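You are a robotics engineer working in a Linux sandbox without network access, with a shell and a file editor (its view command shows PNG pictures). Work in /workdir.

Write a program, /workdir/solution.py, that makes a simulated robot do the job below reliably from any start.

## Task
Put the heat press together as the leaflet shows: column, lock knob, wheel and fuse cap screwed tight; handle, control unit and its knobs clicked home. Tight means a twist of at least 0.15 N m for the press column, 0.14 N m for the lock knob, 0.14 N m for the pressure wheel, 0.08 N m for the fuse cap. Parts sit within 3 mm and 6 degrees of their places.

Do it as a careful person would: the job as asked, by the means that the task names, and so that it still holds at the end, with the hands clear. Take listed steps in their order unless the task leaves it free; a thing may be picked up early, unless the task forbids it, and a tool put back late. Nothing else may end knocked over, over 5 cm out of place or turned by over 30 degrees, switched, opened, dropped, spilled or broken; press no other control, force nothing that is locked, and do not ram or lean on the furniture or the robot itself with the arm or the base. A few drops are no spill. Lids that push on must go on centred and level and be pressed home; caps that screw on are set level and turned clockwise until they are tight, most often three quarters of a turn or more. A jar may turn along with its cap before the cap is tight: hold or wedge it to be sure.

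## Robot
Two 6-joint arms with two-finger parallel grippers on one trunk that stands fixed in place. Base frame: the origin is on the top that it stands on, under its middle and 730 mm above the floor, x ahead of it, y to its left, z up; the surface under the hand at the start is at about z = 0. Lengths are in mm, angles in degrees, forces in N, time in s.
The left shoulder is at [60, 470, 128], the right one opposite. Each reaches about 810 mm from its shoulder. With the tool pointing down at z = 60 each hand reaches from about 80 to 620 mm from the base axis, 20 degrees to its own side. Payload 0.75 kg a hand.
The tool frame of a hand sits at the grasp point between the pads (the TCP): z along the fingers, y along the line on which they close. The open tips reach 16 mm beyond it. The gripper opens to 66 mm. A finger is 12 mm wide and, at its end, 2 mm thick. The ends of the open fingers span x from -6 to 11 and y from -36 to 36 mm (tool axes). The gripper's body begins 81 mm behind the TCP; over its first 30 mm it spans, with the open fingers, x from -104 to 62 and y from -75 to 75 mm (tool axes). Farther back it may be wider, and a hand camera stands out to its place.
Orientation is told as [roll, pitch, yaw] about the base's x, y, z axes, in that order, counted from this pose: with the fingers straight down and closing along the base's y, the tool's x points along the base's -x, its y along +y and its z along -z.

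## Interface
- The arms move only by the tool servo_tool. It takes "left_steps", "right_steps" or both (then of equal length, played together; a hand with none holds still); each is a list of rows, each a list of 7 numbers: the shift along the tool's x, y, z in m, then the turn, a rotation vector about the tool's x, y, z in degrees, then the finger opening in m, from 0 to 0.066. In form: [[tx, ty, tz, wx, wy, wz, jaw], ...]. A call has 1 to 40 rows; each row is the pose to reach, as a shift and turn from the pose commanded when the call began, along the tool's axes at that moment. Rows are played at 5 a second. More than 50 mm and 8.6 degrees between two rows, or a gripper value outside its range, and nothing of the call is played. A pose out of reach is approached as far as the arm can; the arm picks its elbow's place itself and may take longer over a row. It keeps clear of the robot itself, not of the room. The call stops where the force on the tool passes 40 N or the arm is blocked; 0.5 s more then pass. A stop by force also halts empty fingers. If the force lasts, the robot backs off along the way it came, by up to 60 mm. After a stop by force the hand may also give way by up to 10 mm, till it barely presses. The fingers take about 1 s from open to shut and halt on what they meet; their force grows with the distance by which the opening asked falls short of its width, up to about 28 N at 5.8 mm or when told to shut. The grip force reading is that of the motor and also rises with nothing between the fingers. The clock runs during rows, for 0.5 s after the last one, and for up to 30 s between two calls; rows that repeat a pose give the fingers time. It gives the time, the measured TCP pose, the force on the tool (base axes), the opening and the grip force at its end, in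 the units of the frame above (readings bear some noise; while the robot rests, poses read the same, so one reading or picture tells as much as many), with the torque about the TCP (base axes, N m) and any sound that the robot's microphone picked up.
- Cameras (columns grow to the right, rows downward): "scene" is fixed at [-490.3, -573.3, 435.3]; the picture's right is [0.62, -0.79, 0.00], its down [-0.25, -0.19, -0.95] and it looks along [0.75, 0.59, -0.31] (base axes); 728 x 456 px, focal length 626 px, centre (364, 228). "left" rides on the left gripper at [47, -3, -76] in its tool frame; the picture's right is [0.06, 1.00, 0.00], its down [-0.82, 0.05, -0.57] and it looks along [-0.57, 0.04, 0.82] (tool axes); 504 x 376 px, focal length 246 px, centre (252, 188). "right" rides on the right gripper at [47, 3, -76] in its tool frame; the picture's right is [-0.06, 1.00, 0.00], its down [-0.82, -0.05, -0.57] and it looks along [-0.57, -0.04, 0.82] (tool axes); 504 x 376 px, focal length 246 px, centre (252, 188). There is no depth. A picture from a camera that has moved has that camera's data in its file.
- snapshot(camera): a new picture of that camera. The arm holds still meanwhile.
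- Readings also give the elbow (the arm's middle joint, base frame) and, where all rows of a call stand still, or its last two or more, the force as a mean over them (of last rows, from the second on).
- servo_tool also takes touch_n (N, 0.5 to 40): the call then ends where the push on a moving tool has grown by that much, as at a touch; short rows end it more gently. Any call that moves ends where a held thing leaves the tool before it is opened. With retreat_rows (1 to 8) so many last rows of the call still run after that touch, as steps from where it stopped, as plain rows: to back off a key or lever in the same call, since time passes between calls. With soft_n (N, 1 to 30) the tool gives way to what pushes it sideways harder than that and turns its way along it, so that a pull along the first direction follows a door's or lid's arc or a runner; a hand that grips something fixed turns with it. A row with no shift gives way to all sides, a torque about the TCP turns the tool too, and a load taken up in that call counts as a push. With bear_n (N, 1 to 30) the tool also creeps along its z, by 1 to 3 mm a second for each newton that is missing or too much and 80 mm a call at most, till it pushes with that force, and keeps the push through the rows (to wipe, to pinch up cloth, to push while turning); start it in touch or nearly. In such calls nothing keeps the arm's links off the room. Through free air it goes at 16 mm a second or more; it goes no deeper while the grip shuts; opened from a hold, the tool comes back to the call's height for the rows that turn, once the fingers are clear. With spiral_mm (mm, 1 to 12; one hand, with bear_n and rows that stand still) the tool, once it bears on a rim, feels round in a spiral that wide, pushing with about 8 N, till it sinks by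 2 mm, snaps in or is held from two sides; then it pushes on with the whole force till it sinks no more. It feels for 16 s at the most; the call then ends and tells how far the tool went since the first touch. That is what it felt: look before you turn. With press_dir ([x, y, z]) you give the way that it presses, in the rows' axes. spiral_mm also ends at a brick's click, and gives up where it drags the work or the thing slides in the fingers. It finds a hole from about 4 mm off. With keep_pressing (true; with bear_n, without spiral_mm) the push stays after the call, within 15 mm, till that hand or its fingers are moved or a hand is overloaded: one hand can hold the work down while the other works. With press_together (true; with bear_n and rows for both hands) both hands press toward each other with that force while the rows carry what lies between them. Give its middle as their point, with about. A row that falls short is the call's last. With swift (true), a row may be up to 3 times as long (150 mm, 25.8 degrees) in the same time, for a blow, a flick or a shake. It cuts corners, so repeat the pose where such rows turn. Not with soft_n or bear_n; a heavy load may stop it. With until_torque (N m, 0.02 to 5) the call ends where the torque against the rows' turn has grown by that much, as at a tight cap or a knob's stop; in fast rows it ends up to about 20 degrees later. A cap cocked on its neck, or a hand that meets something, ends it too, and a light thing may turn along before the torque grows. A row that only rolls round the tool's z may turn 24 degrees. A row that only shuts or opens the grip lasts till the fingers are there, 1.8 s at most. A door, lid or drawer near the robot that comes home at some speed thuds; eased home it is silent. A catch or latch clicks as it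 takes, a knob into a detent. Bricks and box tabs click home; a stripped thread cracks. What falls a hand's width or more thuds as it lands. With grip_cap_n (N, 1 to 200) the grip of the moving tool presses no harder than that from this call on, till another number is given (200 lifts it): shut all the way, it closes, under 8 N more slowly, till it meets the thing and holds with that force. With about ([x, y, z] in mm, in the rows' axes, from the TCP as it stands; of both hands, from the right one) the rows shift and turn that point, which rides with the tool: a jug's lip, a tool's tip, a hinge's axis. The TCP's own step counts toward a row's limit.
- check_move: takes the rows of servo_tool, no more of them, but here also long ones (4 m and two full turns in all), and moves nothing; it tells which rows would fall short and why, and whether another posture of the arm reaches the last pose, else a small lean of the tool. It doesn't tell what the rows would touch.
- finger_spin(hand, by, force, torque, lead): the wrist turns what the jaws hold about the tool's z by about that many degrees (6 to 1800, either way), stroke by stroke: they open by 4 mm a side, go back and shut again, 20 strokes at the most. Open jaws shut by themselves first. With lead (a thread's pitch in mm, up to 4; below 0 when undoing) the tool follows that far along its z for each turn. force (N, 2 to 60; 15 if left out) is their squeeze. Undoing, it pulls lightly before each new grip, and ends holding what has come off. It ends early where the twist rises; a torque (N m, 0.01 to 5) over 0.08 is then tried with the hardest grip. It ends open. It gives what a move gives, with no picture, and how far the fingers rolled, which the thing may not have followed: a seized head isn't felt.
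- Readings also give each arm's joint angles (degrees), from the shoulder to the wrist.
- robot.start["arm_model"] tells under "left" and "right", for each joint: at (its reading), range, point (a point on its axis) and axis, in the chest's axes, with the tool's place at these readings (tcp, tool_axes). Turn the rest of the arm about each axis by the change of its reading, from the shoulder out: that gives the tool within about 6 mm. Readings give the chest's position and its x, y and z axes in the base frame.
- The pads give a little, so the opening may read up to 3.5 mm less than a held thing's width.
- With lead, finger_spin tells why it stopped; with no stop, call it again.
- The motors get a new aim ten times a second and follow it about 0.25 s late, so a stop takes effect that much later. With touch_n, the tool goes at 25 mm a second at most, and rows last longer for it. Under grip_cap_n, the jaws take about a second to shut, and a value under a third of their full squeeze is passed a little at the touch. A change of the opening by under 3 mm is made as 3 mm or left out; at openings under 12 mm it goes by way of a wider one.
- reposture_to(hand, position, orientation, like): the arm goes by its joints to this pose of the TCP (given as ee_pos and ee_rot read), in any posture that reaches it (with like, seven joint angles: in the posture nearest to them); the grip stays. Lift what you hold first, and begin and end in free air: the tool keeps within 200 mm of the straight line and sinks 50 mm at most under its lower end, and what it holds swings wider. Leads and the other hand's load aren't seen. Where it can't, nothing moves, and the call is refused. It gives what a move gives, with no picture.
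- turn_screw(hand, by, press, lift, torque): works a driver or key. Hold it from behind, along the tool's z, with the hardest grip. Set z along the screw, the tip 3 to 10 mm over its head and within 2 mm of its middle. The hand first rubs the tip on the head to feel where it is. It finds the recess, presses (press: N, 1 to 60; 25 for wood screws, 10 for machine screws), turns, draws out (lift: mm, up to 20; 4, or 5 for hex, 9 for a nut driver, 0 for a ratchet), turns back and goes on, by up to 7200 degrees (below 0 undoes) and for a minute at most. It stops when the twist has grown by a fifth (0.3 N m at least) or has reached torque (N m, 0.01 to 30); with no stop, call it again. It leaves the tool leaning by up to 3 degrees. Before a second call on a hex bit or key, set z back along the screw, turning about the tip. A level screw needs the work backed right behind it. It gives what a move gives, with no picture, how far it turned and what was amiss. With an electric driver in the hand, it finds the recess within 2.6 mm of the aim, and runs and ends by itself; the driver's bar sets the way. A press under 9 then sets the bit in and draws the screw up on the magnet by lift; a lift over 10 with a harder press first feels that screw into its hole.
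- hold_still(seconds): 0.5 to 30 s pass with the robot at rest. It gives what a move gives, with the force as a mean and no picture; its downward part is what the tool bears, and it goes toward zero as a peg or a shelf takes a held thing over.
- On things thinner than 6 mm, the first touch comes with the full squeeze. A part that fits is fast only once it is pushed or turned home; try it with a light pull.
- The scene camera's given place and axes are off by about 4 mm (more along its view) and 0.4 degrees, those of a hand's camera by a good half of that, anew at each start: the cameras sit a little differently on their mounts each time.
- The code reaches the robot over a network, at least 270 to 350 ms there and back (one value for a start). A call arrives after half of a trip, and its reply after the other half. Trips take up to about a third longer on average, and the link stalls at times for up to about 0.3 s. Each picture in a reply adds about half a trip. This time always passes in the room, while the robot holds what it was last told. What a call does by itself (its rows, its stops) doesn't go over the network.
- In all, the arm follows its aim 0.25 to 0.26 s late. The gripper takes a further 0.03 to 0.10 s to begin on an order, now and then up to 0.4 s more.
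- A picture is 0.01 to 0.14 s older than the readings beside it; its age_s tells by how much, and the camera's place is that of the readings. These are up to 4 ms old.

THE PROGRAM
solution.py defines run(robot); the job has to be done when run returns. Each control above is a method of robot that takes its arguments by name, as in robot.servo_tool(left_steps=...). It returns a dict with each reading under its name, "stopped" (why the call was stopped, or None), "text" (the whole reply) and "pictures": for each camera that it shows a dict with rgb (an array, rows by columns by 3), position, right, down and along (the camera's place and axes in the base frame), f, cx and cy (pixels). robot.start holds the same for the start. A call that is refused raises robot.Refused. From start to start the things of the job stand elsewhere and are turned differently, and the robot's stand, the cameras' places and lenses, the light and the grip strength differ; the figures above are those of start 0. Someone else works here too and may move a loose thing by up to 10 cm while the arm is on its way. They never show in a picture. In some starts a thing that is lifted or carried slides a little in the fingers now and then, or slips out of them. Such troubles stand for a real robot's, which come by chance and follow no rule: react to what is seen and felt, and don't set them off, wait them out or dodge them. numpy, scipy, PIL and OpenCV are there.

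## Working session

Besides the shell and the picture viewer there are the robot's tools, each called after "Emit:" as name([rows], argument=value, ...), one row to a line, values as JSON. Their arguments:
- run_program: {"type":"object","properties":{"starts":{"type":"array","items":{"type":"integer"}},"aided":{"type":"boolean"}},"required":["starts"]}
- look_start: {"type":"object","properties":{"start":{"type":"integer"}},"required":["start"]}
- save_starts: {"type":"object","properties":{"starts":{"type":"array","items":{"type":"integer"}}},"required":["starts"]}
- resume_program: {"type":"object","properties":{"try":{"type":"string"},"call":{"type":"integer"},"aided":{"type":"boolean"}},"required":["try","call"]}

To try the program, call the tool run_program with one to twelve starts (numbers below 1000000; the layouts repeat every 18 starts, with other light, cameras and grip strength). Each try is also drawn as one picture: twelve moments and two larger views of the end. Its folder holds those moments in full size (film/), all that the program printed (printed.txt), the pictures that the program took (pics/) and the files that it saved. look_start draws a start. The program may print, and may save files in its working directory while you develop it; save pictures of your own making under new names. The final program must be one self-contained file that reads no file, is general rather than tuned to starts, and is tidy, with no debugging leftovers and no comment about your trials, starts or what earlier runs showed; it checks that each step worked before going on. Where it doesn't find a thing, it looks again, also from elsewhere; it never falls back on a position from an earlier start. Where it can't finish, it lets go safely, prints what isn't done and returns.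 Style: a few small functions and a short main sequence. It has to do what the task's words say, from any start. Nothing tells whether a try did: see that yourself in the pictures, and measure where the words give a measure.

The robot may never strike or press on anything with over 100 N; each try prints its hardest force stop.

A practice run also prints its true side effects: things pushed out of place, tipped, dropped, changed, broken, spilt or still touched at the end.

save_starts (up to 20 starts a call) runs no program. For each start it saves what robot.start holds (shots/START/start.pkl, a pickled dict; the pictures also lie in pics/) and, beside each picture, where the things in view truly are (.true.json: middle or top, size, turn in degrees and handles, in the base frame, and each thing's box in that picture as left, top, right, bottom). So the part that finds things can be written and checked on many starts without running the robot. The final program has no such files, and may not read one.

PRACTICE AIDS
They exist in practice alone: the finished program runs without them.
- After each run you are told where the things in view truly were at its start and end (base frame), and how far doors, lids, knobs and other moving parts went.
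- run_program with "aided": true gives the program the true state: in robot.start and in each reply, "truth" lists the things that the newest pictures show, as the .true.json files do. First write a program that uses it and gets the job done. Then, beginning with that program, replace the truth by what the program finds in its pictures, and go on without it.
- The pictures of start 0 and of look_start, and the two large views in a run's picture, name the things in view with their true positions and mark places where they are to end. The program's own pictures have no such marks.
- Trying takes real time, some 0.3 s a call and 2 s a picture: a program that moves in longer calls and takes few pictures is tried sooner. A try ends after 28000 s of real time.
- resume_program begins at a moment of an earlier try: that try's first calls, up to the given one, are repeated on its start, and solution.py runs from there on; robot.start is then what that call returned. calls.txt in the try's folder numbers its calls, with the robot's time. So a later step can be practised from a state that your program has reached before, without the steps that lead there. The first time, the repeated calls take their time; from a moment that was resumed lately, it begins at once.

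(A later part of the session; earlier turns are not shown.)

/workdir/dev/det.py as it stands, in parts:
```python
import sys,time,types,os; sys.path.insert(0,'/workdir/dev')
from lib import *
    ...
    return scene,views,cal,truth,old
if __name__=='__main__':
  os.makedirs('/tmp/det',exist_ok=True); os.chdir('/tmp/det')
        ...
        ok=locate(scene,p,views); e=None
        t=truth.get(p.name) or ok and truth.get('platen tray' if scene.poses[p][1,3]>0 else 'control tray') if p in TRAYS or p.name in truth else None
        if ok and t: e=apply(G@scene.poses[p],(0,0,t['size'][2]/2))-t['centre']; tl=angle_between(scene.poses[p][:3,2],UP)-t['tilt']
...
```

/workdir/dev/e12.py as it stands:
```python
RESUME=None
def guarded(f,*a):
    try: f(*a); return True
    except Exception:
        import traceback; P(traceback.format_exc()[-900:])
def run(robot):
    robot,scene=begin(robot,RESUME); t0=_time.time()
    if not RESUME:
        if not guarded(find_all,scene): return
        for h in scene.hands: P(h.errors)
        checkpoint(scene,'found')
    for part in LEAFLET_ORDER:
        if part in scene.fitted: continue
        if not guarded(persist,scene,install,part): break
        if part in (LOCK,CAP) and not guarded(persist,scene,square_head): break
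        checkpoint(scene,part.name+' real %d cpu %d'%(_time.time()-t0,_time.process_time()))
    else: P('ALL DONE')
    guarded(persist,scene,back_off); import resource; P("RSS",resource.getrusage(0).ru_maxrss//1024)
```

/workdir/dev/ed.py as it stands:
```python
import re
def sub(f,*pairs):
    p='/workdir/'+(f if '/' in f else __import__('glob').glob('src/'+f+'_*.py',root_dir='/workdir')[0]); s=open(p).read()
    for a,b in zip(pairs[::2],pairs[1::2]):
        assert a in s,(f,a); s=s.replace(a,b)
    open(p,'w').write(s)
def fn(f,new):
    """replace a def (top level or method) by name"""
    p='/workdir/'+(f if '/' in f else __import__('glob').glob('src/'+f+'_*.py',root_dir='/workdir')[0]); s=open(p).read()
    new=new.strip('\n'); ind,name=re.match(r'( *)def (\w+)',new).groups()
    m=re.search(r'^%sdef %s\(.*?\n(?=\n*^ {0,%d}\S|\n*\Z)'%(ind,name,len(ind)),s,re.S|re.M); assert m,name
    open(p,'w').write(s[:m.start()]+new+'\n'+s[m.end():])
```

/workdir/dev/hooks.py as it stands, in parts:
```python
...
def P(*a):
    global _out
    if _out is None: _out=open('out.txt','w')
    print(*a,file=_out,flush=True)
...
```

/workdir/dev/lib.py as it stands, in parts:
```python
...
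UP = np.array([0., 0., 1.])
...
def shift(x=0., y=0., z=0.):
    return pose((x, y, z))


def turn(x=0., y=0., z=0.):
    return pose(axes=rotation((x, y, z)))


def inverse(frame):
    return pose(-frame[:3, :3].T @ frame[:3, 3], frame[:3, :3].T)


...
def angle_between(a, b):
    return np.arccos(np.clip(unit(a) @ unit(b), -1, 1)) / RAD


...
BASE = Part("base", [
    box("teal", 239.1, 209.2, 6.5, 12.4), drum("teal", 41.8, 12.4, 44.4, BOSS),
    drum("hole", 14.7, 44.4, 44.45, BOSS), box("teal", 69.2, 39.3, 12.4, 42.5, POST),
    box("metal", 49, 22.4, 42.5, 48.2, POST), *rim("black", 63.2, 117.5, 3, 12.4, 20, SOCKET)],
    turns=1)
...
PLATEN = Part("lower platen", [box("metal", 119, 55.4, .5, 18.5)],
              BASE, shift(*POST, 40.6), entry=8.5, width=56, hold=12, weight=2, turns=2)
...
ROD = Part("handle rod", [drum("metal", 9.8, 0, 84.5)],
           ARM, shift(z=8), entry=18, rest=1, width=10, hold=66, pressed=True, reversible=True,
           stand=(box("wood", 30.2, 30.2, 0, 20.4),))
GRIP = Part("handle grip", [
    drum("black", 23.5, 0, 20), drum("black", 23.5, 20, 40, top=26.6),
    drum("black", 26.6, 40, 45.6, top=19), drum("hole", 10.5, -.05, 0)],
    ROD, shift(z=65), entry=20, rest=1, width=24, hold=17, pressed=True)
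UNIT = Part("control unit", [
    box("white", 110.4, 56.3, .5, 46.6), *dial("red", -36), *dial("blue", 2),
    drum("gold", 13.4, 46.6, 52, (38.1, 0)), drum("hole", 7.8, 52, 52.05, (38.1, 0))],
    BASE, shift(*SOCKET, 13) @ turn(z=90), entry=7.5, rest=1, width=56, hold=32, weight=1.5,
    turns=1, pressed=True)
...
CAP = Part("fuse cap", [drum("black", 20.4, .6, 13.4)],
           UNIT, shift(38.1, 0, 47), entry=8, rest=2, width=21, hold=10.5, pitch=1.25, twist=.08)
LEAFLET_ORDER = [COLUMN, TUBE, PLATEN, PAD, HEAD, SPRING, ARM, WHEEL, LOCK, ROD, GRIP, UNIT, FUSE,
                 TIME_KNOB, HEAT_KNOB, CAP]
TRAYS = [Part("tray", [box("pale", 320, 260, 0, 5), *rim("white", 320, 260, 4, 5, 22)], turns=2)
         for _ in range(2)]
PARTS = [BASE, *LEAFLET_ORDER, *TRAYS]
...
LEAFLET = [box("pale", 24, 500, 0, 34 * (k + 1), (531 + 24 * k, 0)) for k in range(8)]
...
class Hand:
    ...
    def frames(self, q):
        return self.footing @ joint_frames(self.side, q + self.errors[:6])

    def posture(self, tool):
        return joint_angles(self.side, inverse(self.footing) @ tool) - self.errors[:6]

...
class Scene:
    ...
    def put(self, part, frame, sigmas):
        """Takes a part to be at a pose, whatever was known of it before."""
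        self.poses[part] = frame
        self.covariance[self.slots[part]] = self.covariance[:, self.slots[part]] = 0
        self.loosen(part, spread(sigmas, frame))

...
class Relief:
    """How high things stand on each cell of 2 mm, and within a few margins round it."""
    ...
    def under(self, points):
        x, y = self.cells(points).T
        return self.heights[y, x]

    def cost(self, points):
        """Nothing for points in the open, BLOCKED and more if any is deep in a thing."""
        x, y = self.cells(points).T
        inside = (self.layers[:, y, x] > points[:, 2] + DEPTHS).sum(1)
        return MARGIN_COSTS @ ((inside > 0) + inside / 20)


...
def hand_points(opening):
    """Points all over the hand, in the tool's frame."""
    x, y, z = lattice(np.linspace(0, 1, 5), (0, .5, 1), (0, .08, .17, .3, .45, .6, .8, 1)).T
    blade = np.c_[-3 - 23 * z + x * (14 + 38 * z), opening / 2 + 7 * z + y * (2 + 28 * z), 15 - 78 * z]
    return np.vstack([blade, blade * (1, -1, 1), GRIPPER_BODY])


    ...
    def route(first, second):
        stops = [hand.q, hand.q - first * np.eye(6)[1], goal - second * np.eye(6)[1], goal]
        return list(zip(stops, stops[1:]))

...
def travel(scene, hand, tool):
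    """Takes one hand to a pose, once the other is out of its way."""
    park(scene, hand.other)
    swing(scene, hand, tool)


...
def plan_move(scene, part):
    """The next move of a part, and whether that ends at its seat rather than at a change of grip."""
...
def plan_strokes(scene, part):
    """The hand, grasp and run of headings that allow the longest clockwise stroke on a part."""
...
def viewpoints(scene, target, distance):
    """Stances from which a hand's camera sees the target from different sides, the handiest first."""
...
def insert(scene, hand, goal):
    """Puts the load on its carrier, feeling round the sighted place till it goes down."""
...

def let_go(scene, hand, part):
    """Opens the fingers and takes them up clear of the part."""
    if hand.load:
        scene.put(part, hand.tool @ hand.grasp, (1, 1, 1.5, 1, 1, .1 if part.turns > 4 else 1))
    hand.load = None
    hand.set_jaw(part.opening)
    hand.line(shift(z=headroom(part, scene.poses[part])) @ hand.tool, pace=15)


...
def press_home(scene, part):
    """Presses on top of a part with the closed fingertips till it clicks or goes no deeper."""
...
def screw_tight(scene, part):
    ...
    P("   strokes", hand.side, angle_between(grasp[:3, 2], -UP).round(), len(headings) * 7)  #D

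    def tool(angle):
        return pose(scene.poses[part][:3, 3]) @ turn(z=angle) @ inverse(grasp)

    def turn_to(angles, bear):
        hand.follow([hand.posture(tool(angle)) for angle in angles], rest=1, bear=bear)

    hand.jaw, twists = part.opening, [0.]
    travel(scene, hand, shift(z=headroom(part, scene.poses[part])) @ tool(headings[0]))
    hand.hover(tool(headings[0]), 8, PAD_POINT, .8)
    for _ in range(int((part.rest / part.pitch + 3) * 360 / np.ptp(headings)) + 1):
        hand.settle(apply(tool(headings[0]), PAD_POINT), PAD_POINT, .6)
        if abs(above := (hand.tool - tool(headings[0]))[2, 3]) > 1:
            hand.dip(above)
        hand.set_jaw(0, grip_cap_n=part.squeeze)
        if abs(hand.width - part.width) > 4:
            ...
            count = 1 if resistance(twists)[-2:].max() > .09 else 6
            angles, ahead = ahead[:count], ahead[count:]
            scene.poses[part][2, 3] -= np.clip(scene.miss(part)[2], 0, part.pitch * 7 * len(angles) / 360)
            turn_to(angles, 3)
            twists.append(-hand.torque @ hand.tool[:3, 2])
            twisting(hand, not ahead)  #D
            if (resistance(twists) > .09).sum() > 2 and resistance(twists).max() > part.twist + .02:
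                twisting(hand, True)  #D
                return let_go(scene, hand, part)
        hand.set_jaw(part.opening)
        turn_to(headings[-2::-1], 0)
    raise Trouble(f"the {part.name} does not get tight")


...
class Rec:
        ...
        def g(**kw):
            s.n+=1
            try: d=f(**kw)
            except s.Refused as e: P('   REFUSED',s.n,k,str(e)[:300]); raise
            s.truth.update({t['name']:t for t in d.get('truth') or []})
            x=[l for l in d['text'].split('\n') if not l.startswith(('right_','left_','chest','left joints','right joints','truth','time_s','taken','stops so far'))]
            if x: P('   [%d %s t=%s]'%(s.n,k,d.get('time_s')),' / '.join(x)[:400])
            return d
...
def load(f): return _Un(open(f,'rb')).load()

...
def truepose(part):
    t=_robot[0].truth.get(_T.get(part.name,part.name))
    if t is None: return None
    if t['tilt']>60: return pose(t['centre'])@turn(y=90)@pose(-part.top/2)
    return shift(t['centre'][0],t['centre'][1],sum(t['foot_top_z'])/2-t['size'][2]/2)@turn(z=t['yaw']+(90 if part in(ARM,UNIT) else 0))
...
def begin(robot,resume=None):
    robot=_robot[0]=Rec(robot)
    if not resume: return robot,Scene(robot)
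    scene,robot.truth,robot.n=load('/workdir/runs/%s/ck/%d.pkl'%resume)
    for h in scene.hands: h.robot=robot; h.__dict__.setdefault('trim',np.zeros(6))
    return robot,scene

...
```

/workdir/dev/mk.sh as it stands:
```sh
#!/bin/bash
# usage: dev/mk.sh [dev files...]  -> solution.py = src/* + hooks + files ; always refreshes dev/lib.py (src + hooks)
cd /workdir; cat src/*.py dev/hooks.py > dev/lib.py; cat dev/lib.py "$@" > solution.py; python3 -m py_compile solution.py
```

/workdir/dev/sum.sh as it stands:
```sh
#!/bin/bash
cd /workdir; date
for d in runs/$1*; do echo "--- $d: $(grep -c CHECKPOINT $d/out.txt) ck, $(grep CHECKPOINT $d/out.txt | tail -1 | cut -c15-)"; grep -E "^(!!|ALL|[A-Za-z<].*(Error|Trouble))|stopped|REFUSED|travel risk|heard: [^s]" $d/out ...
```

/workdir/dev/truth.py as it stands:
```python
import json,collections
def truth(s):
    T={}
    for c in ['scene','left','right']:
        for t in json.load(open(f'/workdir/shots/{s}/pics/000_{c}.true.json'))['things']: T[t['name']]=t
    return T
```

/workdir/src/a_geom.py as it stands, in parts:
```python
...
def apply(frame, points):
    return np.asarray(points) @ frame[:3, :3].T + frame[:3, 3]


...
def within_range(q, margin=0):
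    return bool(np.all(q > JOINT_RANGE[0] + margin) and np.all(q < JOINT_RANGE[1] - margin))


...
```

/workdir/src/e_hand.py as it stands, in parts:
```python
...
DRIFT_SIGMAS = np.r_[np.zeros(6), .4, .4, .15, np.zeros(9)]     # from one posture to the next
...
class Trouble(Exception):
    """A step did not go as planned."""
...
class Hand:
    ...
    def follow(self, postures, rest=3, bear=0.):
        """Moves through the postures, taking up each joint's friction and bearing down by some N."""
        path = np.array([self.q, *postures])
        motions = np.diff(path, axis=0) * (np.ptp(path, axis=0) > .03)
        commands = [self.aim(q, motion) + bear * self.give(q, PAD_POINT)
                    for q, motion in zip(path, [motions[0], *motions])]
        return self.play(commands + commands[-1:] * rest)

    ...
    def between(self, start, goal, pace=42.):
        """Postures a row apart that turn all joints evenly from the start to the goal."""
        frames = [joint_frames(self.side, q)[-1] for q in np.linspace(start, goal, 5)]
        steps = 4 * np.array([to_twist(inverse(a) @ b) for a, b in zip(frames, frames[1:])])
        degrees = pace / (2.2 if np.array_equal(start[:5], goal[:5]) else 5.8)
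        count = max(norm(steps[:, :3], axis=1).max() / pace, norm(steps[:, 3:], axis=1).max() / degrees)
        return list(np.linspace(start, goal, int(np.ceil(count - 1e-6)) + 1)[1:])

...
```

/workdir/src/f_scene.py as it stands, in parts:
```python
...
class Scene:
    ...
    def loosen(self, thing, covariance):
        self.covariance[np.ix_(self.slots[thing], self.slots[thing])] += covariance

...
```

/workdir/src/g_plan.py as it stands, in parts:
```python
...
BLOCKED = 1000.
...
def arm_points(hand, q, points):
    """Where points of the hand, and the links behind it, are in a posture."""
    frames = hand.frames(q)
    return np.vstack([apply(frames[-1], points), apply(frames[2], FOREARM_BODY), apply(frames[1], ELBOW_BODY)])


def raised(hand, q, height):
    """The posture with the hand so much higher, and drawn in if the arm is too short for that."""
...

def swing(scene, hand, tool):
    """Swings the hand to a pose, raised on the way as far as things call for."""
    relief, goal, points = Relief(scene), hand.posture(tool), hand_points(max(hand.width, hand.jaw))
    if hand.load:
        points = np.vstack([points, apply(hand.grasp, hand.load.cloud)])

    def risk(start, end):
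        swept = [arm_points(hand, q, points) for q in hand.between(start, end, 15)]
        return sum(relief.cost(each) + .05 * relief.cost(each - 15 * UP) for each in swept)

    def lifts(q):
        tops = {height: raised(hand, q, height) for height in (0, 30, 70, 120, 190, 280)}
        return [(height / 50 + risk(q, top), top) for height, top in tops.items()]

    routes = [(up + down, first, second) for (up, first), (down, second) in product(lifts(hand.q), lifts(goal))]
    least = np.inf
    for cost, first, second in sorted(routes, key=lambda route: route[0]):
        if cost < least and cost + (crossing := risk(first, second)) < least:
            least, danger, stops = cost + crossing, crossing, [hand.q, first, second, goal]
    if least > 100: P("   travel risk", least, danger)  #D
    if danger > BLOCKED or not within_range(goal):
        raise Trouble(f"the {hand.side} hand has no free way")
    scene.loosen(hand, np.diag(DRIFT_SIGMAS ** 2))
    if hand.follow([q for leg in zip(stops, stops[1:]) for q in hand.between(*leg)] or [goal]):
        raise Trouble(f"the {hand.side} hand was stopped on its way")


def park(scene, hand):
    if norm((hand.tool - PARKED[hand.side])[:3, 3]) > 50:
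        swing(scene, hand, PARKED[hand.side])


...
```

```bash
cd /workdir; cat > /tmp/p3.py <<'E'
import sys; sys.path.insert(0,'/workdir/dev')
from ed import *
sub('h','''                return let_go(scene, hand, part)
''','''                let_go(scene, hand, part)
                if "heard: pop" in hand.heard and not hand.clicked:
                    press_home(scene, part.carrier)
                return
''','hand.jaw, twists = part.opening, [0.]','hand.jaw, hand.heard, twists = part.opening, "", [0.]')
E
python3 /tmp/p3.py; dev/mk.sh dev/e12.py
cat > dev/plantab.py <<'E'
import sys; sys.path.insert(0,'/workdir/dev')
from lib import *
import lib, pickle, time
from truth import truth
class Rb: Refused=Exception
def true_scene(s):
    r=Rb(); r.start=pickle.load(open('/workdir/shots/%d/start.pkl'%s,'rb')); r,scene=begin(r); tr=r.truth=truth(s)
    for p in PARTS:
        T=truepose(p)
        if T is not None: scene.put(p,T,(3,3,.3,.2,.2,2))
    for p,n in zip(TRAYS,('platen tray','control tray')):
        if n in tr: t=tr[n]; scene.put(p,shift(*t['centre'][:2])@turn(z=t['yaw']+90),(3,3,.3,.2,.2,2))
    scene.fixtures.append((LEAFLET,shift(y=scene.poses[BASE][1,3])))
    return scene
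if __name__=='__main__':
  print('  ',*['%-8s'%p.name.split()[-1] for p in LEAFLET_ORDER])
  for s in map(int,sys.argv[1:]):
    scene=true_scene(s); t0=time.time(); out=[]; st=[]
    for p in LEAFLET_ORDER:
        goal=scene.poses[p.carrier]@p.seat
        if p in scene.poses:
            try:
                pl,fin=plan_move(scene,p); lean=round(angle_between(pl.grasp[:3,2],-UP))
                out.append('%s%2d%s%-4.0f'%(pl.hand.side[0],lean,':' if fin else '>',pl.cost))
            except Trouble: out.append('  XXX   ')
        else: out.append('   -    ')
        scene.in_stand.discard(p); scene.poses[p]=goal
        if p.twist:
            try: h,g,run=plan_strokes(scene,p); st.append('%d/%d'%(len(run)*7,round(angle_between(g[:3,2],-UP))))
            except Trouble: st.append('XXX')
    print('%2d'%s,*out,*st,'%.0fs'%(time.time()-t0),flush=True)
E
cd /tmp; (python3 /workdir/dev/plantab.py 0 1 2 3 4 5 6 7 8 > /tmp/pa.txt 2>&1 &  python3 /workdir/dev/plantab.py 9 10 11 12 13 14 15 16 17 > /tmp/pb.txt 2>&1; wait); cat /tmp/pa.txt; tail -n +2 /tmp/pb.txt
```

```text
   column   tube     platen   pad      head     spring   arm      wheel    knob     rod      grip     unit     fuse     knob     knob     cap     
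 0 l 0:0    l 0:15   l 0:8    l 0:10   l 0:1    l 0:16   l 0:4    r10:32   l 0:1    r30:55   r50:88   r 0>96   r40:86   r30:73   r20:48      -     329/0 329/0 329/0 238/0 10s
 1 l 0:5    l10:31   l 0:5    l 0:7    l 0:4    l 0:16   l 0:7    l50:82   l40:69   r50:102  l50:92   r40:83   r30:52      -     l10:25   r30:57   329/0 329/0 329/0 329/10 6s
 2 l 0:0    l 0:15   l 0:8    l 0:10   l10:20   l10:36   l 0:3    r10:15   r30:67   r20:41   r50:86   r 0>88      -     r20:65   r20:40      -     329/0 329/0 329/0 231/0 8s
 3 l 0:0    l 0:13   l 0:3    l 0:7    l 0:4    l 0:15   l 0:6    l40:72   l50:85   r60:103  l50:93   r10:47   r20:34      -     r10:25   r20:38   329/0 329/0 329/0 273/0 7s
 4 l20:31   l40:102  l 0:6    l 0:5    l 0:3    l 0:16   l 0:22   r50:101  l20:33   r50:87   r60:94   r20:54   r10:22      -     l20:40   r10:25   119/20 329/0 119/20 329/10 6s
 5 l20:33   l30:66   l 0:5    l 0:4    l 0:7    l 0:22   l10:36   l20:33   r 0:9    r20:40   r50:85   r10:24   r 0:2    r10:22   r20:38      -     329/0 329/0 329/0 329/10 6s
 6 l 0:1    l 0:20   l 0:5    l 0:4    l 0:3    l 0:19   l 0:6    l10:21   l20:53   r50:98   r60:101  r 0:40      -     r10:23   r 0:22   r10:36   329/0 329/0 329/0 266/0 6s
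 7 l20:41   l30:70   l 0:7    l 0:9    l 0:2    l 0:16   l10:27   r30:65   r10:30   r30:49   r50:82   r 0:11   r 0:1    r 0:6    r10:22      -     119/10 329/0 147/20 329/10 6s
 8 l 0:12   l10:36   l 0:5    l 0:7    l 0:3    l 0:16   l 0:6    l40:66   l20:37   r50:87   r60:103  r 0:25   r10:15   r 0:15   r 0:9       -     329/0 329/0 329/0 154/0 4s
 9 l 0:13      -     l 0:5    l 0:6    l 0:4    l 0:17   l 0:7    l10:30      -     r40:85   r60:139  r 0:10   r10:16   r 0:9    r 0:16   r 0:21   329/0 329/0 329/0 231/10 9s
10 l10:17   l20:46   l10:25   l10:28   l20:49   l20:51   l20:59   l20:37   r10:27   r30:47   r50:85   r 0>87   r40:103  r 0>77   l30:68      -     189/10 133/30 175/10 329/10 10s
11 l 0:0    l 0:15   l 0:16   l 0:20   l10:35   l20:49   l 0:13   r20:41   l10:27   r30:47   r60:112  r 0>105  r40:85   r20:69   r20:44      -     329/0 189/10 329/0 238/0 8s
12 l30:47   l30:74   l 0:4    l 0:6    l 0:21      -     l20:53   r20:49   r 0:0       -     r60:105  r 0:21   r 0:0    r 0:6    r10:23   r 0:7    329/0 140/0 329/0 329/10 4s
13 l 0:0    l 0:15   l 0:6    l 0:8    l 0:10   l 0:26   l 0:5    r20:37      -     r30:61   r50:106  r 0>96   r40:78   r30:65   r20:38   r40:81   329/0 329/0 329/0 259/0 7s
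14 l 0:0    l 0:15   l 0:12   l 0:15   l10:30   l10:45   l 0:9    r 0:9       -     r20:37   r50:96   r10:65   r20:54   r20:50   r10:82      -     329/0 329/0 329/0 238/0 4s
15 l30:49   l30:77   l 0:17   l 0:21   l20:40   l20:49   l40:98   r20:41   r20:41   r20:32   r50:90   r 0:18   r 0:1    r 0:7    r 0:7       -     119/20 329/0 133/30 329/10 5s
16 l30:47   l30:71   l 0:7    l 0:7    l 0:3    l 0:18   l10:30   r20:35   r20:43   r20:31   r50:89   r 0:22   r 0:1    r 0:6    r 0:7       -     329/0 329/0 329/0 329/10 5s
17 l 0:0    l 0:15   l 0:7    l 0:8    l10:20   l10:35   l 0:4    r20:38   l30:46   r30:58   r40:97   r 0>91   r 0>71   r40:97   r30:67      -     329/0 161/10 329/0 245/0 7s
```

```bash
cd /tmp; cat > /tmp/t1.py <<'E'
import sys; sys.path.insert(0,'/workdir/dev')
from lib import *
import lib,time,types
scene,tr,n=load('/workdir/runs/031_start1/ck/201.pkl')
pl,f=plan_move(scene,PLATEN); print(pl.cost); R=Relief(scene,but=PLATEN)
for T in (pl.source,pl.goal):
    pts=arm_points(pl.hand,pl.hand.posture(T@inverse(pl.grasp)),hand_points(66)); d=R.under(pts)-pts[:,2]; print(R.cost(pts),T[:3,3],pts[d>0][:3],d[d>0][:3])
# swing timing
lib.P=print
scene,tr,n=load('/workdir/runs/031_start1/ck/845.pkl'); 
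for h in scene.hands:
    def fo(path,h=h): print(len(path),'rows; J2 min %.0f; z max %.0f'%(min(q[1] for q in path),max(h.frames(q)[-1][2,3] for q in path)),path[-1].round()); h.q=path[-1]
    h.follow=fo
for p in (GRIP,UNIT,ROD,CAP):
  for h,T in islice(viewpoints(scene,scene.poses[p][:3,3],160),2):
    t=time.time(); travel(scene,h,T); print('  %.2fs'%(time.time()-t))
E
python3 /tmp/t1.py
```

```text
433.6048782021959
428.75 [232.   494.04   5.58] [[199.03 501.19  11.58]
 [198.48 503.03  17.82]
 [198.03 501.19  11.58]] [11.1   4.86 11.1 ]
0.0 [386.89 194.44  40.53] [] []
22 rows; J2 min -10; z max 494 [ 86.  -4. 125.   1.  37.   3.]
  0.23s
   travel risk 31040.1525 31040.1525Traceback (most recent call last):
  File "/tmp/t1.py", line 16, in <module>
    t=time.time(); travel(scene,h,T); print('  %.2fs'%(time.time()-t))
                   ~~~~~~^^^^^^^^^^^
  File "/workdir/dev/lib.py", line 948, in travel
    swing(scene, hand, tool)
    ~~~~~^^^^^^^^^^^^^^^^^^^
  File "/workdir/dev/lib.py", line 934, in swing
    raise Trouble(f"the {hand.side} hand has no free way")
lib.Trouble: the right hand has no free way
```

```bash
cd /workdir; cat > /tmp/p4.py <<'E'
import sys; sys.path.insert(0,'/workdir/dev')
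from ed import *
fn('g','''
def swing(scene, hand, tool):
    """Swings the hand to a pose, raised and turned into the open on the way as far as things call for."""
    relief, goal, points = Relief(scene), hand.posture(tool), hand_points(max(hand.width, hand.jaw))
    if hand.load:
        points = np.vstack([points, apply(hand.grasp, hand.load.cloud)])

    def risk(start, end):
        swept = [arm_points(hand, q, points) for q in hand.between(start, end, 15)]
        return sum(.3 + relief.cost(each) + .05 * relief.cost(each - 15 * UP) for each in swept)

    def ways_out(q):
        for height in (0, 30, 70, 120, 190, 280):
            top = raised(hand, q, height)
            turned = np.r_[np.clip(top[0], 10, 60), top[1:]]
            yield (cost := risk(q, top) + height / 100), [q, top]
            if turned[0] != top[0]:
                yield cost + risk(top, turned), [q, top, turned]

    routes = [(up + down, out, back) for (up, out), (down, back) in product(ways_out(hand.q), ways_out(goal))]
    least = np.inf
    for cost, out, back in sorted(routes, key=lambda route: route[0]):
        if cost < least and cost + (crossing := risk(out[-1], back[-1])) < least:
            least, danger, stops = cost + crossing, crossing, out + back[::-1]
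    if least > 100: P("   travel risk", least, danger)  #D
    if danger > BLOCKED or not within_range(goal):
        raise Trouble(f"the {hand.side} hand has no free way")
    scene.loosen(hand, np.diag(DRIFT_SIGMAS ** 2))
    if hand.follow([q for leg in zip(stops, stops[1:]) for q in hand.between(*leg)] or [goal]):
        raise Trouble(f"the {hand.side} hand was stopped on its way")
''')
sub('g','sum(.3 + relief','sum(relief','+ height / 100)','+ height / 50)','yield cost + risk(top, turned),','yield cost + risk(top, turned) + 2,')
E
python3 /tmp/p4.py; dev/mk.sh dev/e12.py; cd /tmp; python3 /tmp/t1.py | tail -n +6 | paste - -
```

```text
13 rows; J2 min -4; z max 229 [ 86.  -4. 125.   1.  37.   3.]	  0.27s
29 rows; J2 min -4; z max 88 [  87.   -4.  125.    1.   37. -146.]	  0.44s
10 rows; J2 min -0; z max 98 [  49.   36.   64.    1.   79. -117.]	  0.18s
22 rows; J2 min 35; z max 115 [49. 35. 65.  1. 78. 33.]	  0.16s
14 rows; J2 min -23; z max 260 [ -1. -23. 107.   0.  95.   2.]	12 rows; J2 min -17; z max 295 [45. 21. 65. -0. 95. -0.]
  0.17s	13 rows; J2 min 20; z max 208 [45. 20. 67. -0. 94. 90.]
  0.06s	11 rows; J2 min -22; z max 271 [  0. -22. 106.  -0.  97.   0.]
9 rows; J2 min -19; z max 247 [31. 15. 98.  1. 65.  2.]	  0.16s
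13 rows; J2 min 15; z max 84 [ 31.  16.  97.   1.  65. -87.]	  0.06s
```

Emit:
run_program(starts=[19,20,32,35,4,10], aided=true)

```text
start 19: the program ran to its end; ended at 2208 s after 1082 calls; force stops 0; side effects: none; picture: runs/032_start19/film.png
truly, at the start (base frame, mm): heat press base middle [341.0, 156.0, 25.0], turned 171.0 degrees; lower platen middle [232.0, 492.0, 15.0], turned -90.0 degrees; silicone pad middle [315.0, 492.0, 11.0], turned -90.0 degrees; heater head middle [400.0, 492.0, 54.0], turned -90.0 degrees; coil spring middle [273.0, 333.0, 18.0], turned -172.0 degrees; spacer tube middle [224.0, 369.0, 45.0], turned 98.0 degrees; press arm middle [475.0, 467.0, 18.0], turned 0.0 degrees; fuse middle [385.0, -235.0, 21.0], turned -90.0 degrees; press column middle [465.0, 348.0, 73.0], turned -90.0 degrees; lock knob middle [232.0, -220.0, 17.0], turned 75.0 degrees; pressure wheel middle [110.0, -244.0, 12.0], turned -7.0 degrees; handle rod middle [460.0, -235.0, 48.0], turned -90.0 degrees; handle grip middle [83.0, -60.0, 13.0], turned -151.0 degrees; control unit middle [405.0, -75.0, 34.0], turned -113.0 degrees; heat knob middle [290.0, -72.0, 13.0], turned 104.0 degrees; fuse cap middle [421.0, -257.0, 12.0], turned -13.0 degrees
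truly, at the end (base frame, mm): heat press base middle [341.0, 156.0, 25.0], turned 171.0 degrees; lower platen middle [388.0, 193.0, 50.0], turned 170.0 degrees; silicone pad middle [387.0, 193.0, 62.0], turned 170.0 degrees; heater head middle [389.0, 188.0, 117.0], turned 170.0 degrees; coil spring middle [388.0, 189.0, 111.0], turned -120.0 degrees; spacer tube middle [370.0, 85.0, 85.0], turned 76.0 degrees; press arm middle [465.0, 448.0, 18.0], turned 2.0 degrees; fuse middle [385.0, -235.0, 21.0], turned -90.0 degrees; press column middle [370.0, 85.0, 99.0], turned -129.0 degrees; lock knob middle [232.0, -220.0, 17.0], turned 75.0 degrees; handle rod middle [460.0, -235.0, 48.0], turned -90.0 degrees; handle grip middle [83.0, -60.0, 13.0], turned -151.0 degrees; control unit middle [405.0, -75.0, 34.0], turned -113.0 degrees; heat knob middle [290.0, -72.0, 13.0], turned 104.0 degrees; time knob middle [436.0, -154.0, 13.0], turned -68.0 degrees; fuse cap middle [421.0, -257.0, 12.0], turned -13.0 degrees

start 20: the program ran to its end; ended at 2514 s after 1096 calls; force stops 0; side effects: none; picture: runs/032_start20/film.png
truly, at the start (base frame, mm): heat press base middle [315.0, 45.0, 25.0], turned 18.0 degrees; lower platen middle [232.0, 392.0, 15.0], turned -90.0 degrees; silicone pad middle [315.0, 392.0, 11.0], turned -90.0 degrees; heater head middle [400.0, 392.0, 54.0], turned -90.0 degrees; coil spring middle [327.0, 255.0, 18.0], turned 46.0 degrees; press arm middle [475.0, 367.0, 18.0], turned 0.0 degrees; fuse middle [385.0, -335.0, 21.0], turned -90.0 degrees; press column middle [465.0, 248.0, 73.0], turned -90.0 degrees; lock knob middle [212.0, -136.0, 17.0], turned -63.0 degrees; pressure wheel middle [129.0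, -199.0, 12.0], turned -149.0 degrees; handle grip middle [276.0, -322.0, 18.0], turned -78.0 degrees; control unit middle [425.0, -175.0, 34.0], turned -90.0 degrees; heat knob middle [315.0, -170.0, 13.0], turned -90.0 degrees; control tray middle [350.0, -250.0, 13.0], turned -90.0 degrees; platen tray middle [350.0, 340.0, 10.0], turned -90.0 degrees; heat press leaflet middle [615.0, 45.0, 133.0], turned -90.0 degrees
truly, at the end (base frame, mm): heat press base middle [315.0, 45.0, 25.0], turned 18.0 degrees; lower platen middle [291.0, -10.0, 50.0], turned 19.0 degrees; silicone pad middle [290.0, -10.0, 62.0], turned 19.0 degrees; heater head middle [298.0, -8.0, 117.0], turned -157.0 degrees; coil spring middle [299.0, -8.0, 111.0], turned 26.0 degrees; spacer tube middle [257.0, 95.0, 85.0], turned -2.0 degrees; press arm middle [278.0, 43.0, 137.0], turned 22.0 degrees; lock knob middle [257.0, 95.0, 162.0], turned -42.0 degrees; pressure wheel middle [298.0, -8.0, 162.0], turned -173.0 degrees; handle rod middle [278.0, 43.0, 175.0], turned -40.0 degrees; handle grip middle [278.0, 43.0, 220.0], turned -135.0 degrees; control unit middle [392.0, 60.0, 42.0], turned 18.0 degrees; heat knob middle [314.0, -160.0, 13.0], turned -93.0 degrees; time knob middle [427.0, -271.0, 13.0], turned -161.0 degrees; fuse cap middle [286.0, -420.0, 7.0], turned 5.0 degrees; platen tray middle [350.0, 340.0, 10.0], turned -90.0 degrees

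start 32: the program ran to its end; ended at 2340 s after 1025 calls; force stops 0; side effects: none; picture: runs/032_start32/film.png
truly, at the start (base frame, mm): heat press base middle [327.0, 22.0, 25.0], turned 3.0 degrees; lower platen middle [232.0, 392.0, 15.0], turned -90.0 degrees; silicone pad middle [317.0, 381.0, 11.0], turned 96.0 degrees; heater head middle [400.0, 392.0, 54.0], turned -90.0 degrees; coil spring middle [261.0, 227.0, 18.0], turned -74.0 degrees; spacer tube middle [173.0, 203.0, 40.0], turned 45.0 degrees; press arm middle [475.0, 367.0, 18.0], turned 0.0 degrees; press column middle [465.0, 248.0, 73.0], turned -90.0 degrees; lock knob middle [163.0, -132.0, 12.0], turned -176.0 degrees; pressure wheel middle [245.0, -251.0, 17.0], turned 89.0 degrees; handle rod middle [460.0, -335.0, 48.0], turned -90.0 degrees; handle grip middle [47.0, -214.0, 13.0], turned -14.0 degrees; control unit middle [425.0, -175.0, 34.0], turned -90.0 degrees; heat knob middle [305.0, -137.0, 13.0], turned 96.0 degrees; time knob middle [458.0, -419.0, 8.0], turned -126.0 degrees; fuse cap middle [199.0, -413.0, 7.0], turned 133.0 degrees
truly, at the end (base frame, mm): heat press base middle [327.0, 22.0, 25.0], turned 3.0 degrees; lower platen middle [290.0, -25.0, 50.0], turned 3.0 degrees; silicone pad middle [291.0, -26.0, 62.0], turned -177.0 degrees; heater head middle [291.0, -24.0, 117.0], turned -175.0 degrees; coil spring middle [291.0, -24.0, 111.0], turned -41.0 degrees; spacer tube middle [284.0, 85.0, 85.0], turned 49.0 degrees; press arm middle [287.0, 31.0, 137.0], turned 3.0 degrees; fuse middle [385.0, -335.0, 21.0], turned -90.0 degrees; lock knob middle [284.0, 85.0, 162.0], turned -48.0 degrees; pressure wheel middle [291.0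, -24.0, 162.0], turned 94.0 degrees; handle rod middle [287.0, 30.0, 175.0], turned -38.0 degrees; handle grip middle [47.0, -214.0, 13.0], turned -14.0 degrees; control unit middle [425.0, -175.0, 34.0], turned -90.0 degrees; heat knob middle [305.0, -137.0, 13.0], turned 96.0 degrees; time knob middle [458.0, -419.0, 8.0], turned -126.0 degrees; fuse cap middle [199.0, -413.0, 7.0], turned 133.0 degrees

start 35: the program ran to its end; ended at 2245 s after 1103 calls; force stops 0; side effects: none; picture: runs/032_start35/film.png
truly, at the start (base frame, mm): heat press base middle [362.0, 66.0, 25.0], turned 8.0 degrees; lower platen middle [232.0, 392.0, 15.0], turned -90.0 degrees; silicone pad middle [315.0, 392.0, 11.0], turned -90.0 degrees; heater head middle [392.0, 345.0, 54.0], turned -102.0 degrees; coil spring middle [122.0, 227.0, 13.0], turned 11.0 degrees; spacer tube middle [94.0, 321.0, 40.0], turned -161.0 degrees; press arm middle [475.0, 367.0, 18.0], turned 0.0 degrees; fuse middle [385.0, -335.0, 21.0], turned -90.0 degrees; press column middle [465.0, 248.0, 73.0], turned -90.0 degrees; lock knob middle [176.0, -169.0, 14.0], turned -152.0 degrees; pressure wheel middle [161.0, -293.0, 12.0], turned 136.0 degrees; handle grip middle [245.0, -299.0, 18.0], turned -11.0 degrees; control unit middle [425.0, -175.0, 34.0], turned -90.0 degrees; heat knob middle [341.0, -148.0, 13.0], turned 99.0 degrees; time knob middle [415.0, -317.0, 13.0], turned 58.0 degrees; fuse cap middle [311.0, -289.0, 12.0], turned 1.0 degrees
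truly, at the end (base frame, mm): heat press base middle [362.0, 66.0, 25.0], turned 9.0 degrees; lower platen middle [330.0, 16.0, 50.0], turned 9.0 degrees; silicone pad middle [330.0, 15.0, 62.0], turned -171.0 degrees; heater head middle [335.0, 11.0, 117.0], turned -170.0 degrees; coil spring middle [334.0, 11.0, 111.0], turned 14.0 degrees; spacer tube middle [313.0, 125.0, 85.0], turned -137.0 degrees; press arm middle [487.0, 346.0, 18.0], turned 2.0 degrees; fuse middle [385.0, -335.0, 21.0], turned -90.0 degrees; press column middle [313.0, 125.0, 99.0], turned -110.0 degrees; lock knob middle [176.0, -169.0, 14.0], turned -152.0 degrees; pressure wheel middle [161.0, -293.0, 12.0], turned 136.0 degrees; handle rod middle [460.0, -335.0, 48.0], turned -90.0 degrees; handle grip middle [245.0, -299.0, 18.0], turned -11.0 degrees; control unit middle [425.0, -175.0, 34.0], turned -90.0 degrees; heat knob middle [341.0, -148.0, 13.0], turned 99.0 degrees; time knob middle [415.0, -317.0, 13.0], turned 58.0 degrees

start 4: the program ran to its end; ended at 913 s after 392 calls; force stops 0; side effects: none; picture: runs/032_start4/film.png
truly, at the start (base frame, mm): heat press base middle [366.0, 92.0, 25.0], turned -172.0 degrees; lower platen middle [235.0, 441.0, 15.0], turned -90.0 degrees; silicone pad middle [315.0, 341.0, 11.0], turned 94.0 degrees; heater head middle [366.0, 480.0, 54.0], turned 3.0 degrees; coil spring middle [122.0, 289.0, 13.0], turned -40.0 degrees; spacer tube middle [145.0, 310.0, 17.0], turned -118.0 degrees; press arm middle [478.0, 417.0, 18.0], turned 0.0 degrees; fuse middle [385.0, -285.0, 21.0], turned -90.0 degrees; press column middle [474.0, 297.0, 73.0], turned -90.0 degrees; lock knob middle [135.0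, -127.0, 12.0], turned -63.0 degrees; pressure wheel middle [104.0, -323.0, 12.0], turned 87.0 degrees; handle rod middle [460.0, -285.0, 48.0], turned -90.0 degrees; handle grip middle [136.0, -46.0, 13.0], turned -157.0 degrees; control unit middle [425.0, -125.0, 34.0], turned -90.0 degrees; heat knob middle [292.0, -114.0, 13.0], turned -11.0 degrees; fuse cap middle [436.0, -181.0, 12.0], turned -73.0 degrees
truly, at the end (base frame, mm): heat press base middle [366.0, 92.0, 25.0], turned -172.0 degrees; lower platen middle [410.0, 144.0, 54.0], turned 7.0 degrees; silicone pad middle [315.0, 341.0, 11.0], turned 94.0 degrees; heater head middle [366.0, 480.0, 54.0], turned 3.0 degrees; coil spring middle [122.0, 289.0, 13.0], turned -40.0 degrees; spacer tube middle [415.0, 33.0, 85.0], turned -98.0 degrees; press arm middle [478.0, 417.0, 18.0], turned 0.0 degrees; fuse middle [385.0, -285.0, 21.0], turned -90.0 degrees; press column middle [415.0, 33.0, 99.0], turned -129.0 degrees; lock knob middle [135.0, -127.0, 12.0], turned -63.0 degrees; pressure wheel middle [104.0, -323.0, 12.0], turned 87.0 degrees; handle rod middle [460.0, -285.0, 48.0], turned -90.0 degrees; handle grip middle [136.0, -46.0, 13.0], turned -157.0 degrees; control unit middle [425.0, -125.0, 34.0], turned -90.0 degrees; heat knob middle [292.0, -114.0, 13.0], turned -11.0 degrees; time knob middle [302.0, -365.0, 8.0], turned 99.0 degrees

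start 10: the program ran to its end; ended at 1106 s after 472 calls; force stops 0; side effects: none; picture: runs/032_start10/film.png
truly, at the start (base frame, mm): heat press base middle [366.0, 57.0, 25.0], turned 99.0 degrees; lower platen middle [232.0, 392.0, 15.0], turned -90.0 degrees; silicone pad middle [315.0, 392.0, 11.0], turned -90.0 degrees; heater head middle [400.0, 392.0, 54.0], turned -90.0 degrees; coil spring middle [313.0, 309.0, 18.0], turned 6.0 degrees; spacer tube middle [284.0, 248.0, 45.0], turned 10.0 degrees; press arm middle [475.0, 367.0, 18.0], turned 0.0 degrees; fuse middle [376.0, -327.0, 21.0], turned -90.0 degrees; press column middle [465.0, 248.0, 73.0], turned -90.0 degrees; lock knob middle [80.0, -140.0, 12.0], turned -31.0 degrees; pressure wheel middle [235.0, -129.0, 17.0], turned 107.0 degrees; handle rod middle [451.0, -327.0, 48.0], turned -90.0 degrees; handle grip middle [219.0, -244.0, 18.0], turned 8.0 degrees; control unit middle [415.0, -167.0, 34.0], turned -90.0 degrees; heat knob middle [305.0, -163.0, 13.0], turned -90.0 degrees; time knob middle [235.0, -416.0, 8.0], turned -163.0 degrees
truly, at the end (base frame, mm): heat press base middle [366.0, 57.0, 25.0], turned 99.0 degrees; lower platen middle [416.0, 25.0, 50.0], turned -81.0 degrees; silicone pad middle [421.0, 26.0, 64.0], turned 102.0 degrees; heater head middle [400.0, 392.0, 54.0], turned -90.0 degrees; coil spring middle [313.0, 309.0, 18.0], turned 6.0 degrees; spacer tube middle [308.0, 7.0, 85.0], turned -9.0 degrees; press arm middle [475.0, 367.0, 18.0], turned 0.0 degrees; fuse middle [376.0, -327.0, 21.0], turned -90.0 degrees; press column middle [308.0, 8.0, 99.0], turned -127.0 degrees; lock knob middle [80.0, -140.0,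 12.0], turned -31.0 degrees; pressure wheel middle [235.0, -129.0, 17.0], turned 107.0 degrees; handle rod middle [451.0, -327.0, 48.0], turned -90.0 degrees; handle grip middle [219.0, -244.0, 18.0], turned 8.0 degrees; control unit middle [415.0, -167.0, 34.0], turned -90.0 degrees; heat knob middle [305.0, -163.0, 13.0], turned -90.0 degrees; fuse cap middle [302.0, -322.0, 12.0], turned 128.0 degrees
```

```bash
cd /workdir; dev/sum.sh 032 12 | grep -v "run_path"; grep -h RSS runs/032*/out.txt | paste -s; free -m | head -2
```

```text
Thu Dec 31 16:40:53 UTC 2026
--- runs/032_start10: 4 ck, lower platen real 706 cpu 78 call 242
!!!!! TROUBLE 309 the silicone pad does not sit in its place
!!!!! TROUBLE 345 the silicone pad does not sit in its place
!!!!! TROUBLE 393 the silicone pad does not sit in its place
!!!!! TROUBLE 433 the silicone pad does not sit in its place
!!!!! TROUBLE 469 the silicone pad does not sit in its place
--- runs/032_start19: 7 ck, coil spring real 934 cpu 94 call 352
!!!!! TROUBLE 470 the press arm does not go into its place
!!!!! TROUBLE 616 the press arm does not go into its place
!!!!! TROUBLE 762 the press arm does not go into its place
!!!!! TROUBLE 914 the press arm does not go into its place
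!!!!! TROUBLE 1064 the press arm does not go into its place
--- runs/032_start20: 13 ck, control unit real 2642 cpu 167 call 902
   travel risk 2040.37625 1994.64375
!!!!! TROUBLE 792 the left hand has no free way
   travel risk 497.27125 452.84625
   travel risk 2093.81 2062.04625
!!!!! TROUBLE 828 the left hand has no free way
   travel risk 185.28 142.64000000000001
   travel risk 2098.6175000000003 2062.20375
!!!!! TROUBLE 855 the left hand has no free way
   travel risk 238.34500000000003 224.05750000000003
   travel risk 727.3312500000001 680.1850000000001
!!!!! TROUBLE 955 the fuse does not sit in its place
!!!!! TROUBLE 1065 the fuse is not to be seen
--- runs/032_start32: 10 ck, lock knob real 2245 cpu 133 call 746
   travel risk 8389.17125 4083.69125
!!!!! TROUBLE 537 the left hand has no free way
   travel risk 8399.59375 4094.035
!!!!! TROUBLE 542 the left hand has no free way
   travel risk 8402.70625 4095.5725
!!!!! TROUBLE 547 the left hand has no free way
   travel risk 8388.82 4083.41875
!!!!! TROUBLE 552 the left hand has no free way
   travel risk 1517.9225000000001 53.756249999999994
!!!!! TROUBLE 961 the handle rod does not go into its place
   [962 servo_tool t=2188.5] stopped in row 8 (right hand): the held thing left the tool; the commanded pose is now the measured o
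!!!!! TROUBLE 965 the handle rod is not between the fingers
--- runs/032_start35: 7 ck, coil spring real 961 cpu 97 call 356
!!!!! TROUBLE 493 the press arm does not go into its place
!!!!! TROUBLE 656 the press arm does not go into its place
!!!!! TROUBLE 809 the press arm does not go into its place
!!!!! TROUBLE 941 the press arm does not go into its place
!!!!! TROUBLE 1086 the press arm does not go into its place
--- runs/032_start4: 3 ck, spacer tube real 712 cpu 76 call 248
!!!!! TROUBLE 353 the lower platen does not sit in its place
!!!!! TROUBLE 362 the lower platen is not where it was
!!!!! TROUBLE 371 the lower platen is not where it was
!!!!! TROUBLE 380 the lower platen is not where it was
!!!!! TROUBLE 389 the lower platen is not where it was
RSS 314	RSS 309	RSS 315	RSS 314	RSS 314	RSS 314
               total        used        free      shared  buff/cache   available
Mem:            3984         353        3620          13         245        3630
```

```bash
cd /workdir; cat > dev/seg.sh <<'E'
#!/bin/bash
# dev/seg.sh RUN 'start pattern' 'end pattern' [grep -E filter] : first such segment, compact
awk -v a="$2" -v b="$3" '$0~a{p=1} p{print} p&&$0~b{exit}' /workdir/runs/$1/out.txt | grep -E "${4:-.}" | sed 's/  */ /g; s/\[ /[/g; s/ \]/]/g; s/-0\. /0 /g; s/-0\.\]/0]/g; s/\. / /g; s/\.\]/]/g' | cut -c1-${5:-150}
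E
chmod +x dev/seg.sh
for s in 19 35; do echo "--- $s"; dev/seg.sh 032_start$s '##### heater head' 'CHECKPOINT coil' 'seated|peck'; dev/seg.sh 032_start$s '##### press arm' 'TROUBLE' 'dipped|peck|heater|see base|#####' | head -30; done
```

```text
--- 19
 peck 0 stuck at 0.4 [-0.01 -0.68 0.44] [10.1 -8.3 3.1]
 seated? True [-0.86 1.08 0.61 0.05 0.22 0.18] heater head [388.0, 192.0, 117.0] yaw 171.0 tilt 0 z [68.0, 165.0] TRUE miss [0.5 -2.2 0]
 peck 0 stuck at -0.5 [0.37 -0.41 -0.51] [9.8 -8.8 3]
 seated? True [0.2 0.11 1.5 0.56 0.06 0] coil spring [388.0, 192.0, 111.0] yaw -120.0 tilt 0 z [98.0, 124.0] TRUE miss [0 0 0]
##### press arm left cost 10 lean 0 True
 369 see base q0.98 n162 d[0.3 0 -0.5 0 0.1 0] err [0.9 0.7 -0.6] tilt 0/0.2
 369 see heater head q0.84 n24 d[-0.6 0.1 0.4 0 0 0] err [1.7 0.9 0] tilt 0/0.4
 dipped to 36.2/37.2 [0.65 -1.32 36.2]
 peck 0 stuck at 32.1 [-0.08 -1.69 31.85] [13.2 -12.3 -0.4]
 383 see base q0.98 n198 d[0.4 -0.1 -0.1 0 0.1 0] err [0.7 0.7 -0.6] tilt 0/0.2
 383 see heater head q0.83 n35 d[-0.1 0 0 0 0 0] err [1.7 0.9 0] tilt 0/0.4
 dipped to 23.6/22.2 [1.06 -1.08 23.63]
 peck 0 stuck at 27.0 [2.03 -0.78 20.78] [-2.1 5.5 14.6]
 392 see base q0.99 n197 d[-0.1 0.1 -0.4 0 0.2 0] err [0.7 0.7 -0.6] tilt 0/0.2
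 392 see heater head q0.43 n36 d[-0.2 0.1 0.8 0 0 0] err [-0.3 1.9 0] tilt 0/0.4
 dipped to 22.4/23.2 [1.67 -0.86 22.39]
 peck 1 stuck at 26.8 [2.16 -0.71 21.02] [2.3 -1.4 12.8]
 405 see base q0.98 n213 d[-0.2 0 -0.1 0 0.2 0] err [0.7 0.7 -0.6] tilt 0/0.2
 405 see heater head q0.23 n55 d[0 -0.2 -0.1 0 0 0] err [-0.3 1.9 0] tilt 0/0.4
 dipped to 22.7/23.0 [1.79 -1.25 22.74]
 peck 2 stuck at 26.5 [2.37 -0.69 20.99] [-1.3 1.8 10.3]
 417 see base q1.00 n221 d[0.3 0 0.1 0 0.1 0] err [0.7 0.7 -0.6] tilt 0/0.1
 417 see heater head q0.09 n92 d[-0.2 0.2 -0.3 0 0 0] err [-1.3 1.9 0] tilt 0/0.4
 dipped to 25.8/22.7 [2.27 -0.46 25.8]
 peck 3 stuck at 25.8 [3.41 -1.32 25.95] [2.2 -1.9 4.6]
 432 see base q0.99 n206 d[0.1 -0.2 -0.2 0 0.1 0] err [0.7 0.7 -0.6] tilt 0/0.1
 432 see heater head q0.16 n78 d[-0.1 0.3 0 0 0 0] err [-1.2 1.9 0] tilt 0/0.5
 dipped to 23.2/22.0 [2.41 0.25 23.21]
 peck 4 stuck at 25.2 [1.92 -0.13 21.38] [8.8 -10.7 4.7]
 451 see base q0.99 n210 d[0.1 0 -0.1 0 0.1 0] err [0.7 0.7 -0.6] tilt 0/0.1
 451 see heater head q0.20 n93 d[-0.3 0.3 1.2 0 0 0] err [-1.2 0.9 0] tilt 0/0.5
 dipped to 21.8/21.4 [1.36 -0.96 21.82]
 peck 5 stuck at 25.5 [2.65 -0.26 19.85] [1.7 -4.5 13.6]
 462 see base q0.99 n194 d[0.1 0.1 -0.2 0.1 0.2 0] err [0.6 0.7 -0.6] tilt 0/0.1
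--- 35
 peck 0 stuck at 2.5 [0.78 -1.88 2.52] [5 -7.1 17.7]
 seated? True [0.32 -0.72 0.43 0.2 0.47 0.12] heater head [330.0, 15.0, 117.0] yaw -171.0 tilt 0 z [68.0, 165.0] TRUE miss [0.5 -0.3 0]
 peck 0 stuck at 0.6 [1.26 -1.34 0.58] [5 -7 14.9]
 seated? True [-0.92 0.48 1.25 0.77 0.21 0] coil spring [331.0, 15.0, 111.0] yaw 12.0 tilt 0 z [98.0, 124.0] TRUE miss [0 0 0]
##### press arm left cost 8 lean 0 True
 374 see base q0.99 n269 d[-0.3 -0.7 0 -0.1 0.1 0] err [-5.2 -4.4 -0.3] tilt 0/0.1
 374 see heater head q0.67 n11 d[-0.1 0.2 -0.2 0 0 0] err [-6.3 -4.7 0] tilt 0/0.3
 dipped to 35.4/37.2 [1.26 -0.33 35.43]
 peck 0 stuck at 28.1 [1.49 -0.59 27.55] [10.9 -18.2 0.5]
 385 see base q0.99 n276 d[0 0 0 -0.1 0.1 0] err [-5.2 -4.4 -0.3] tilt 0/0.1
 385 see heater head q0.61 n17 d[-0.1 0.2 -0.3 0 0 0] err [-6.2 -4.7 0] tilt 0/0.3
 dipped to 22.7/22.2 [1.15 -0.17 22.22]
 peck 0 stuck at 23.2 [0.39 0.85 18.27] [8.7 -15.4 5.2]
 396 see base q0.99 n284 d[0 0.1 0 -0.1 0.1 0] err [-5.2 -4.4 -0.3] tilt 0/0.1
 396 see heater head q0.61 n17 d[0 0 -0.1 0 0 0] err [-6.2 -4.7 0] tilt 0/0.3
 dipped to 18.8/19.4 [1.38 0.39 18.48]
 peck 1 stuck at 23.3 [0.79 0.65 18.31] [7.6 -12.3 5.6]
 410 see base q0.98 n281 d[-0.1 -0.2 0.2 0 0.1 0] err [-5.2 -4.4 -0.3] tilt 0/0.1
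 410 see heater head q0.74 n18 d[-0.1 0.4 0 0 0 0] err [-6.2 -3.8 0] tilt 0/0.3
 dipped to 19.1/19.5 [1.17 -0.2 18.64]
 peck 2 stuck at 22.9 [0.99 1.05 17.77] [7.2 -10.6 6.8]
 423 see base q0.96 n201 d[-0.1 0 -0.1 0 0.1 0] err [-5.3 -4.4 -0.3] tilt 0/0.1
 423 see heater head q0.82 n21 d[-0.1 0.3 0 0 0 0] err [-6.2 -4.8 0] tilt 0/0.3
 dipped to 18.6/19.1 [0.88 -0.01 14.1]
 peck 3 stuck at 24.1 [1.24 -1.04 18.37] [6.2 -8.1 6.2]
 441 see base q0.99 n116 d[0 0 -0.3 0.1 0.1 0] err [-5.3 -4.4 -0.3] tilt 0/0.1
 441 see heater head q0.59 n16 d[-0.2 0.4 -0.6 0 0 0] err [-7.1 -2.8 0] tilt 0/0.3
 dipped to 22.6/20.3 [1.73 -1.79 22.6]
 peck 4 stuck at 22.6 [1.21 -1.51 23.86] [-5.6 8.3 4.8]
 461 see base q0.98 n101 d[0 -0.1 -0.3 0.1 0.1 0] err [-5.3 -4.4 -0.3] tilt 0/0.1
 461 see heater head q0.63 n18 d[-0.1 0.3 -0.4 0 0 0] err [-7.1 -1.8 -0.1] tilt 0/0.3
 dipped to 18.9/18.8 [-0.04 -1.54 14.64]
 peck 5 stuck at 24.5 [1.66 -0.87 18.95] [7.1 -10.9 4.2]
 479 see base q0.77 n38 d[0 0 -0.2 0 0 0] err [-5.3 -4.4 -0.3] tilt 0/0.1
```

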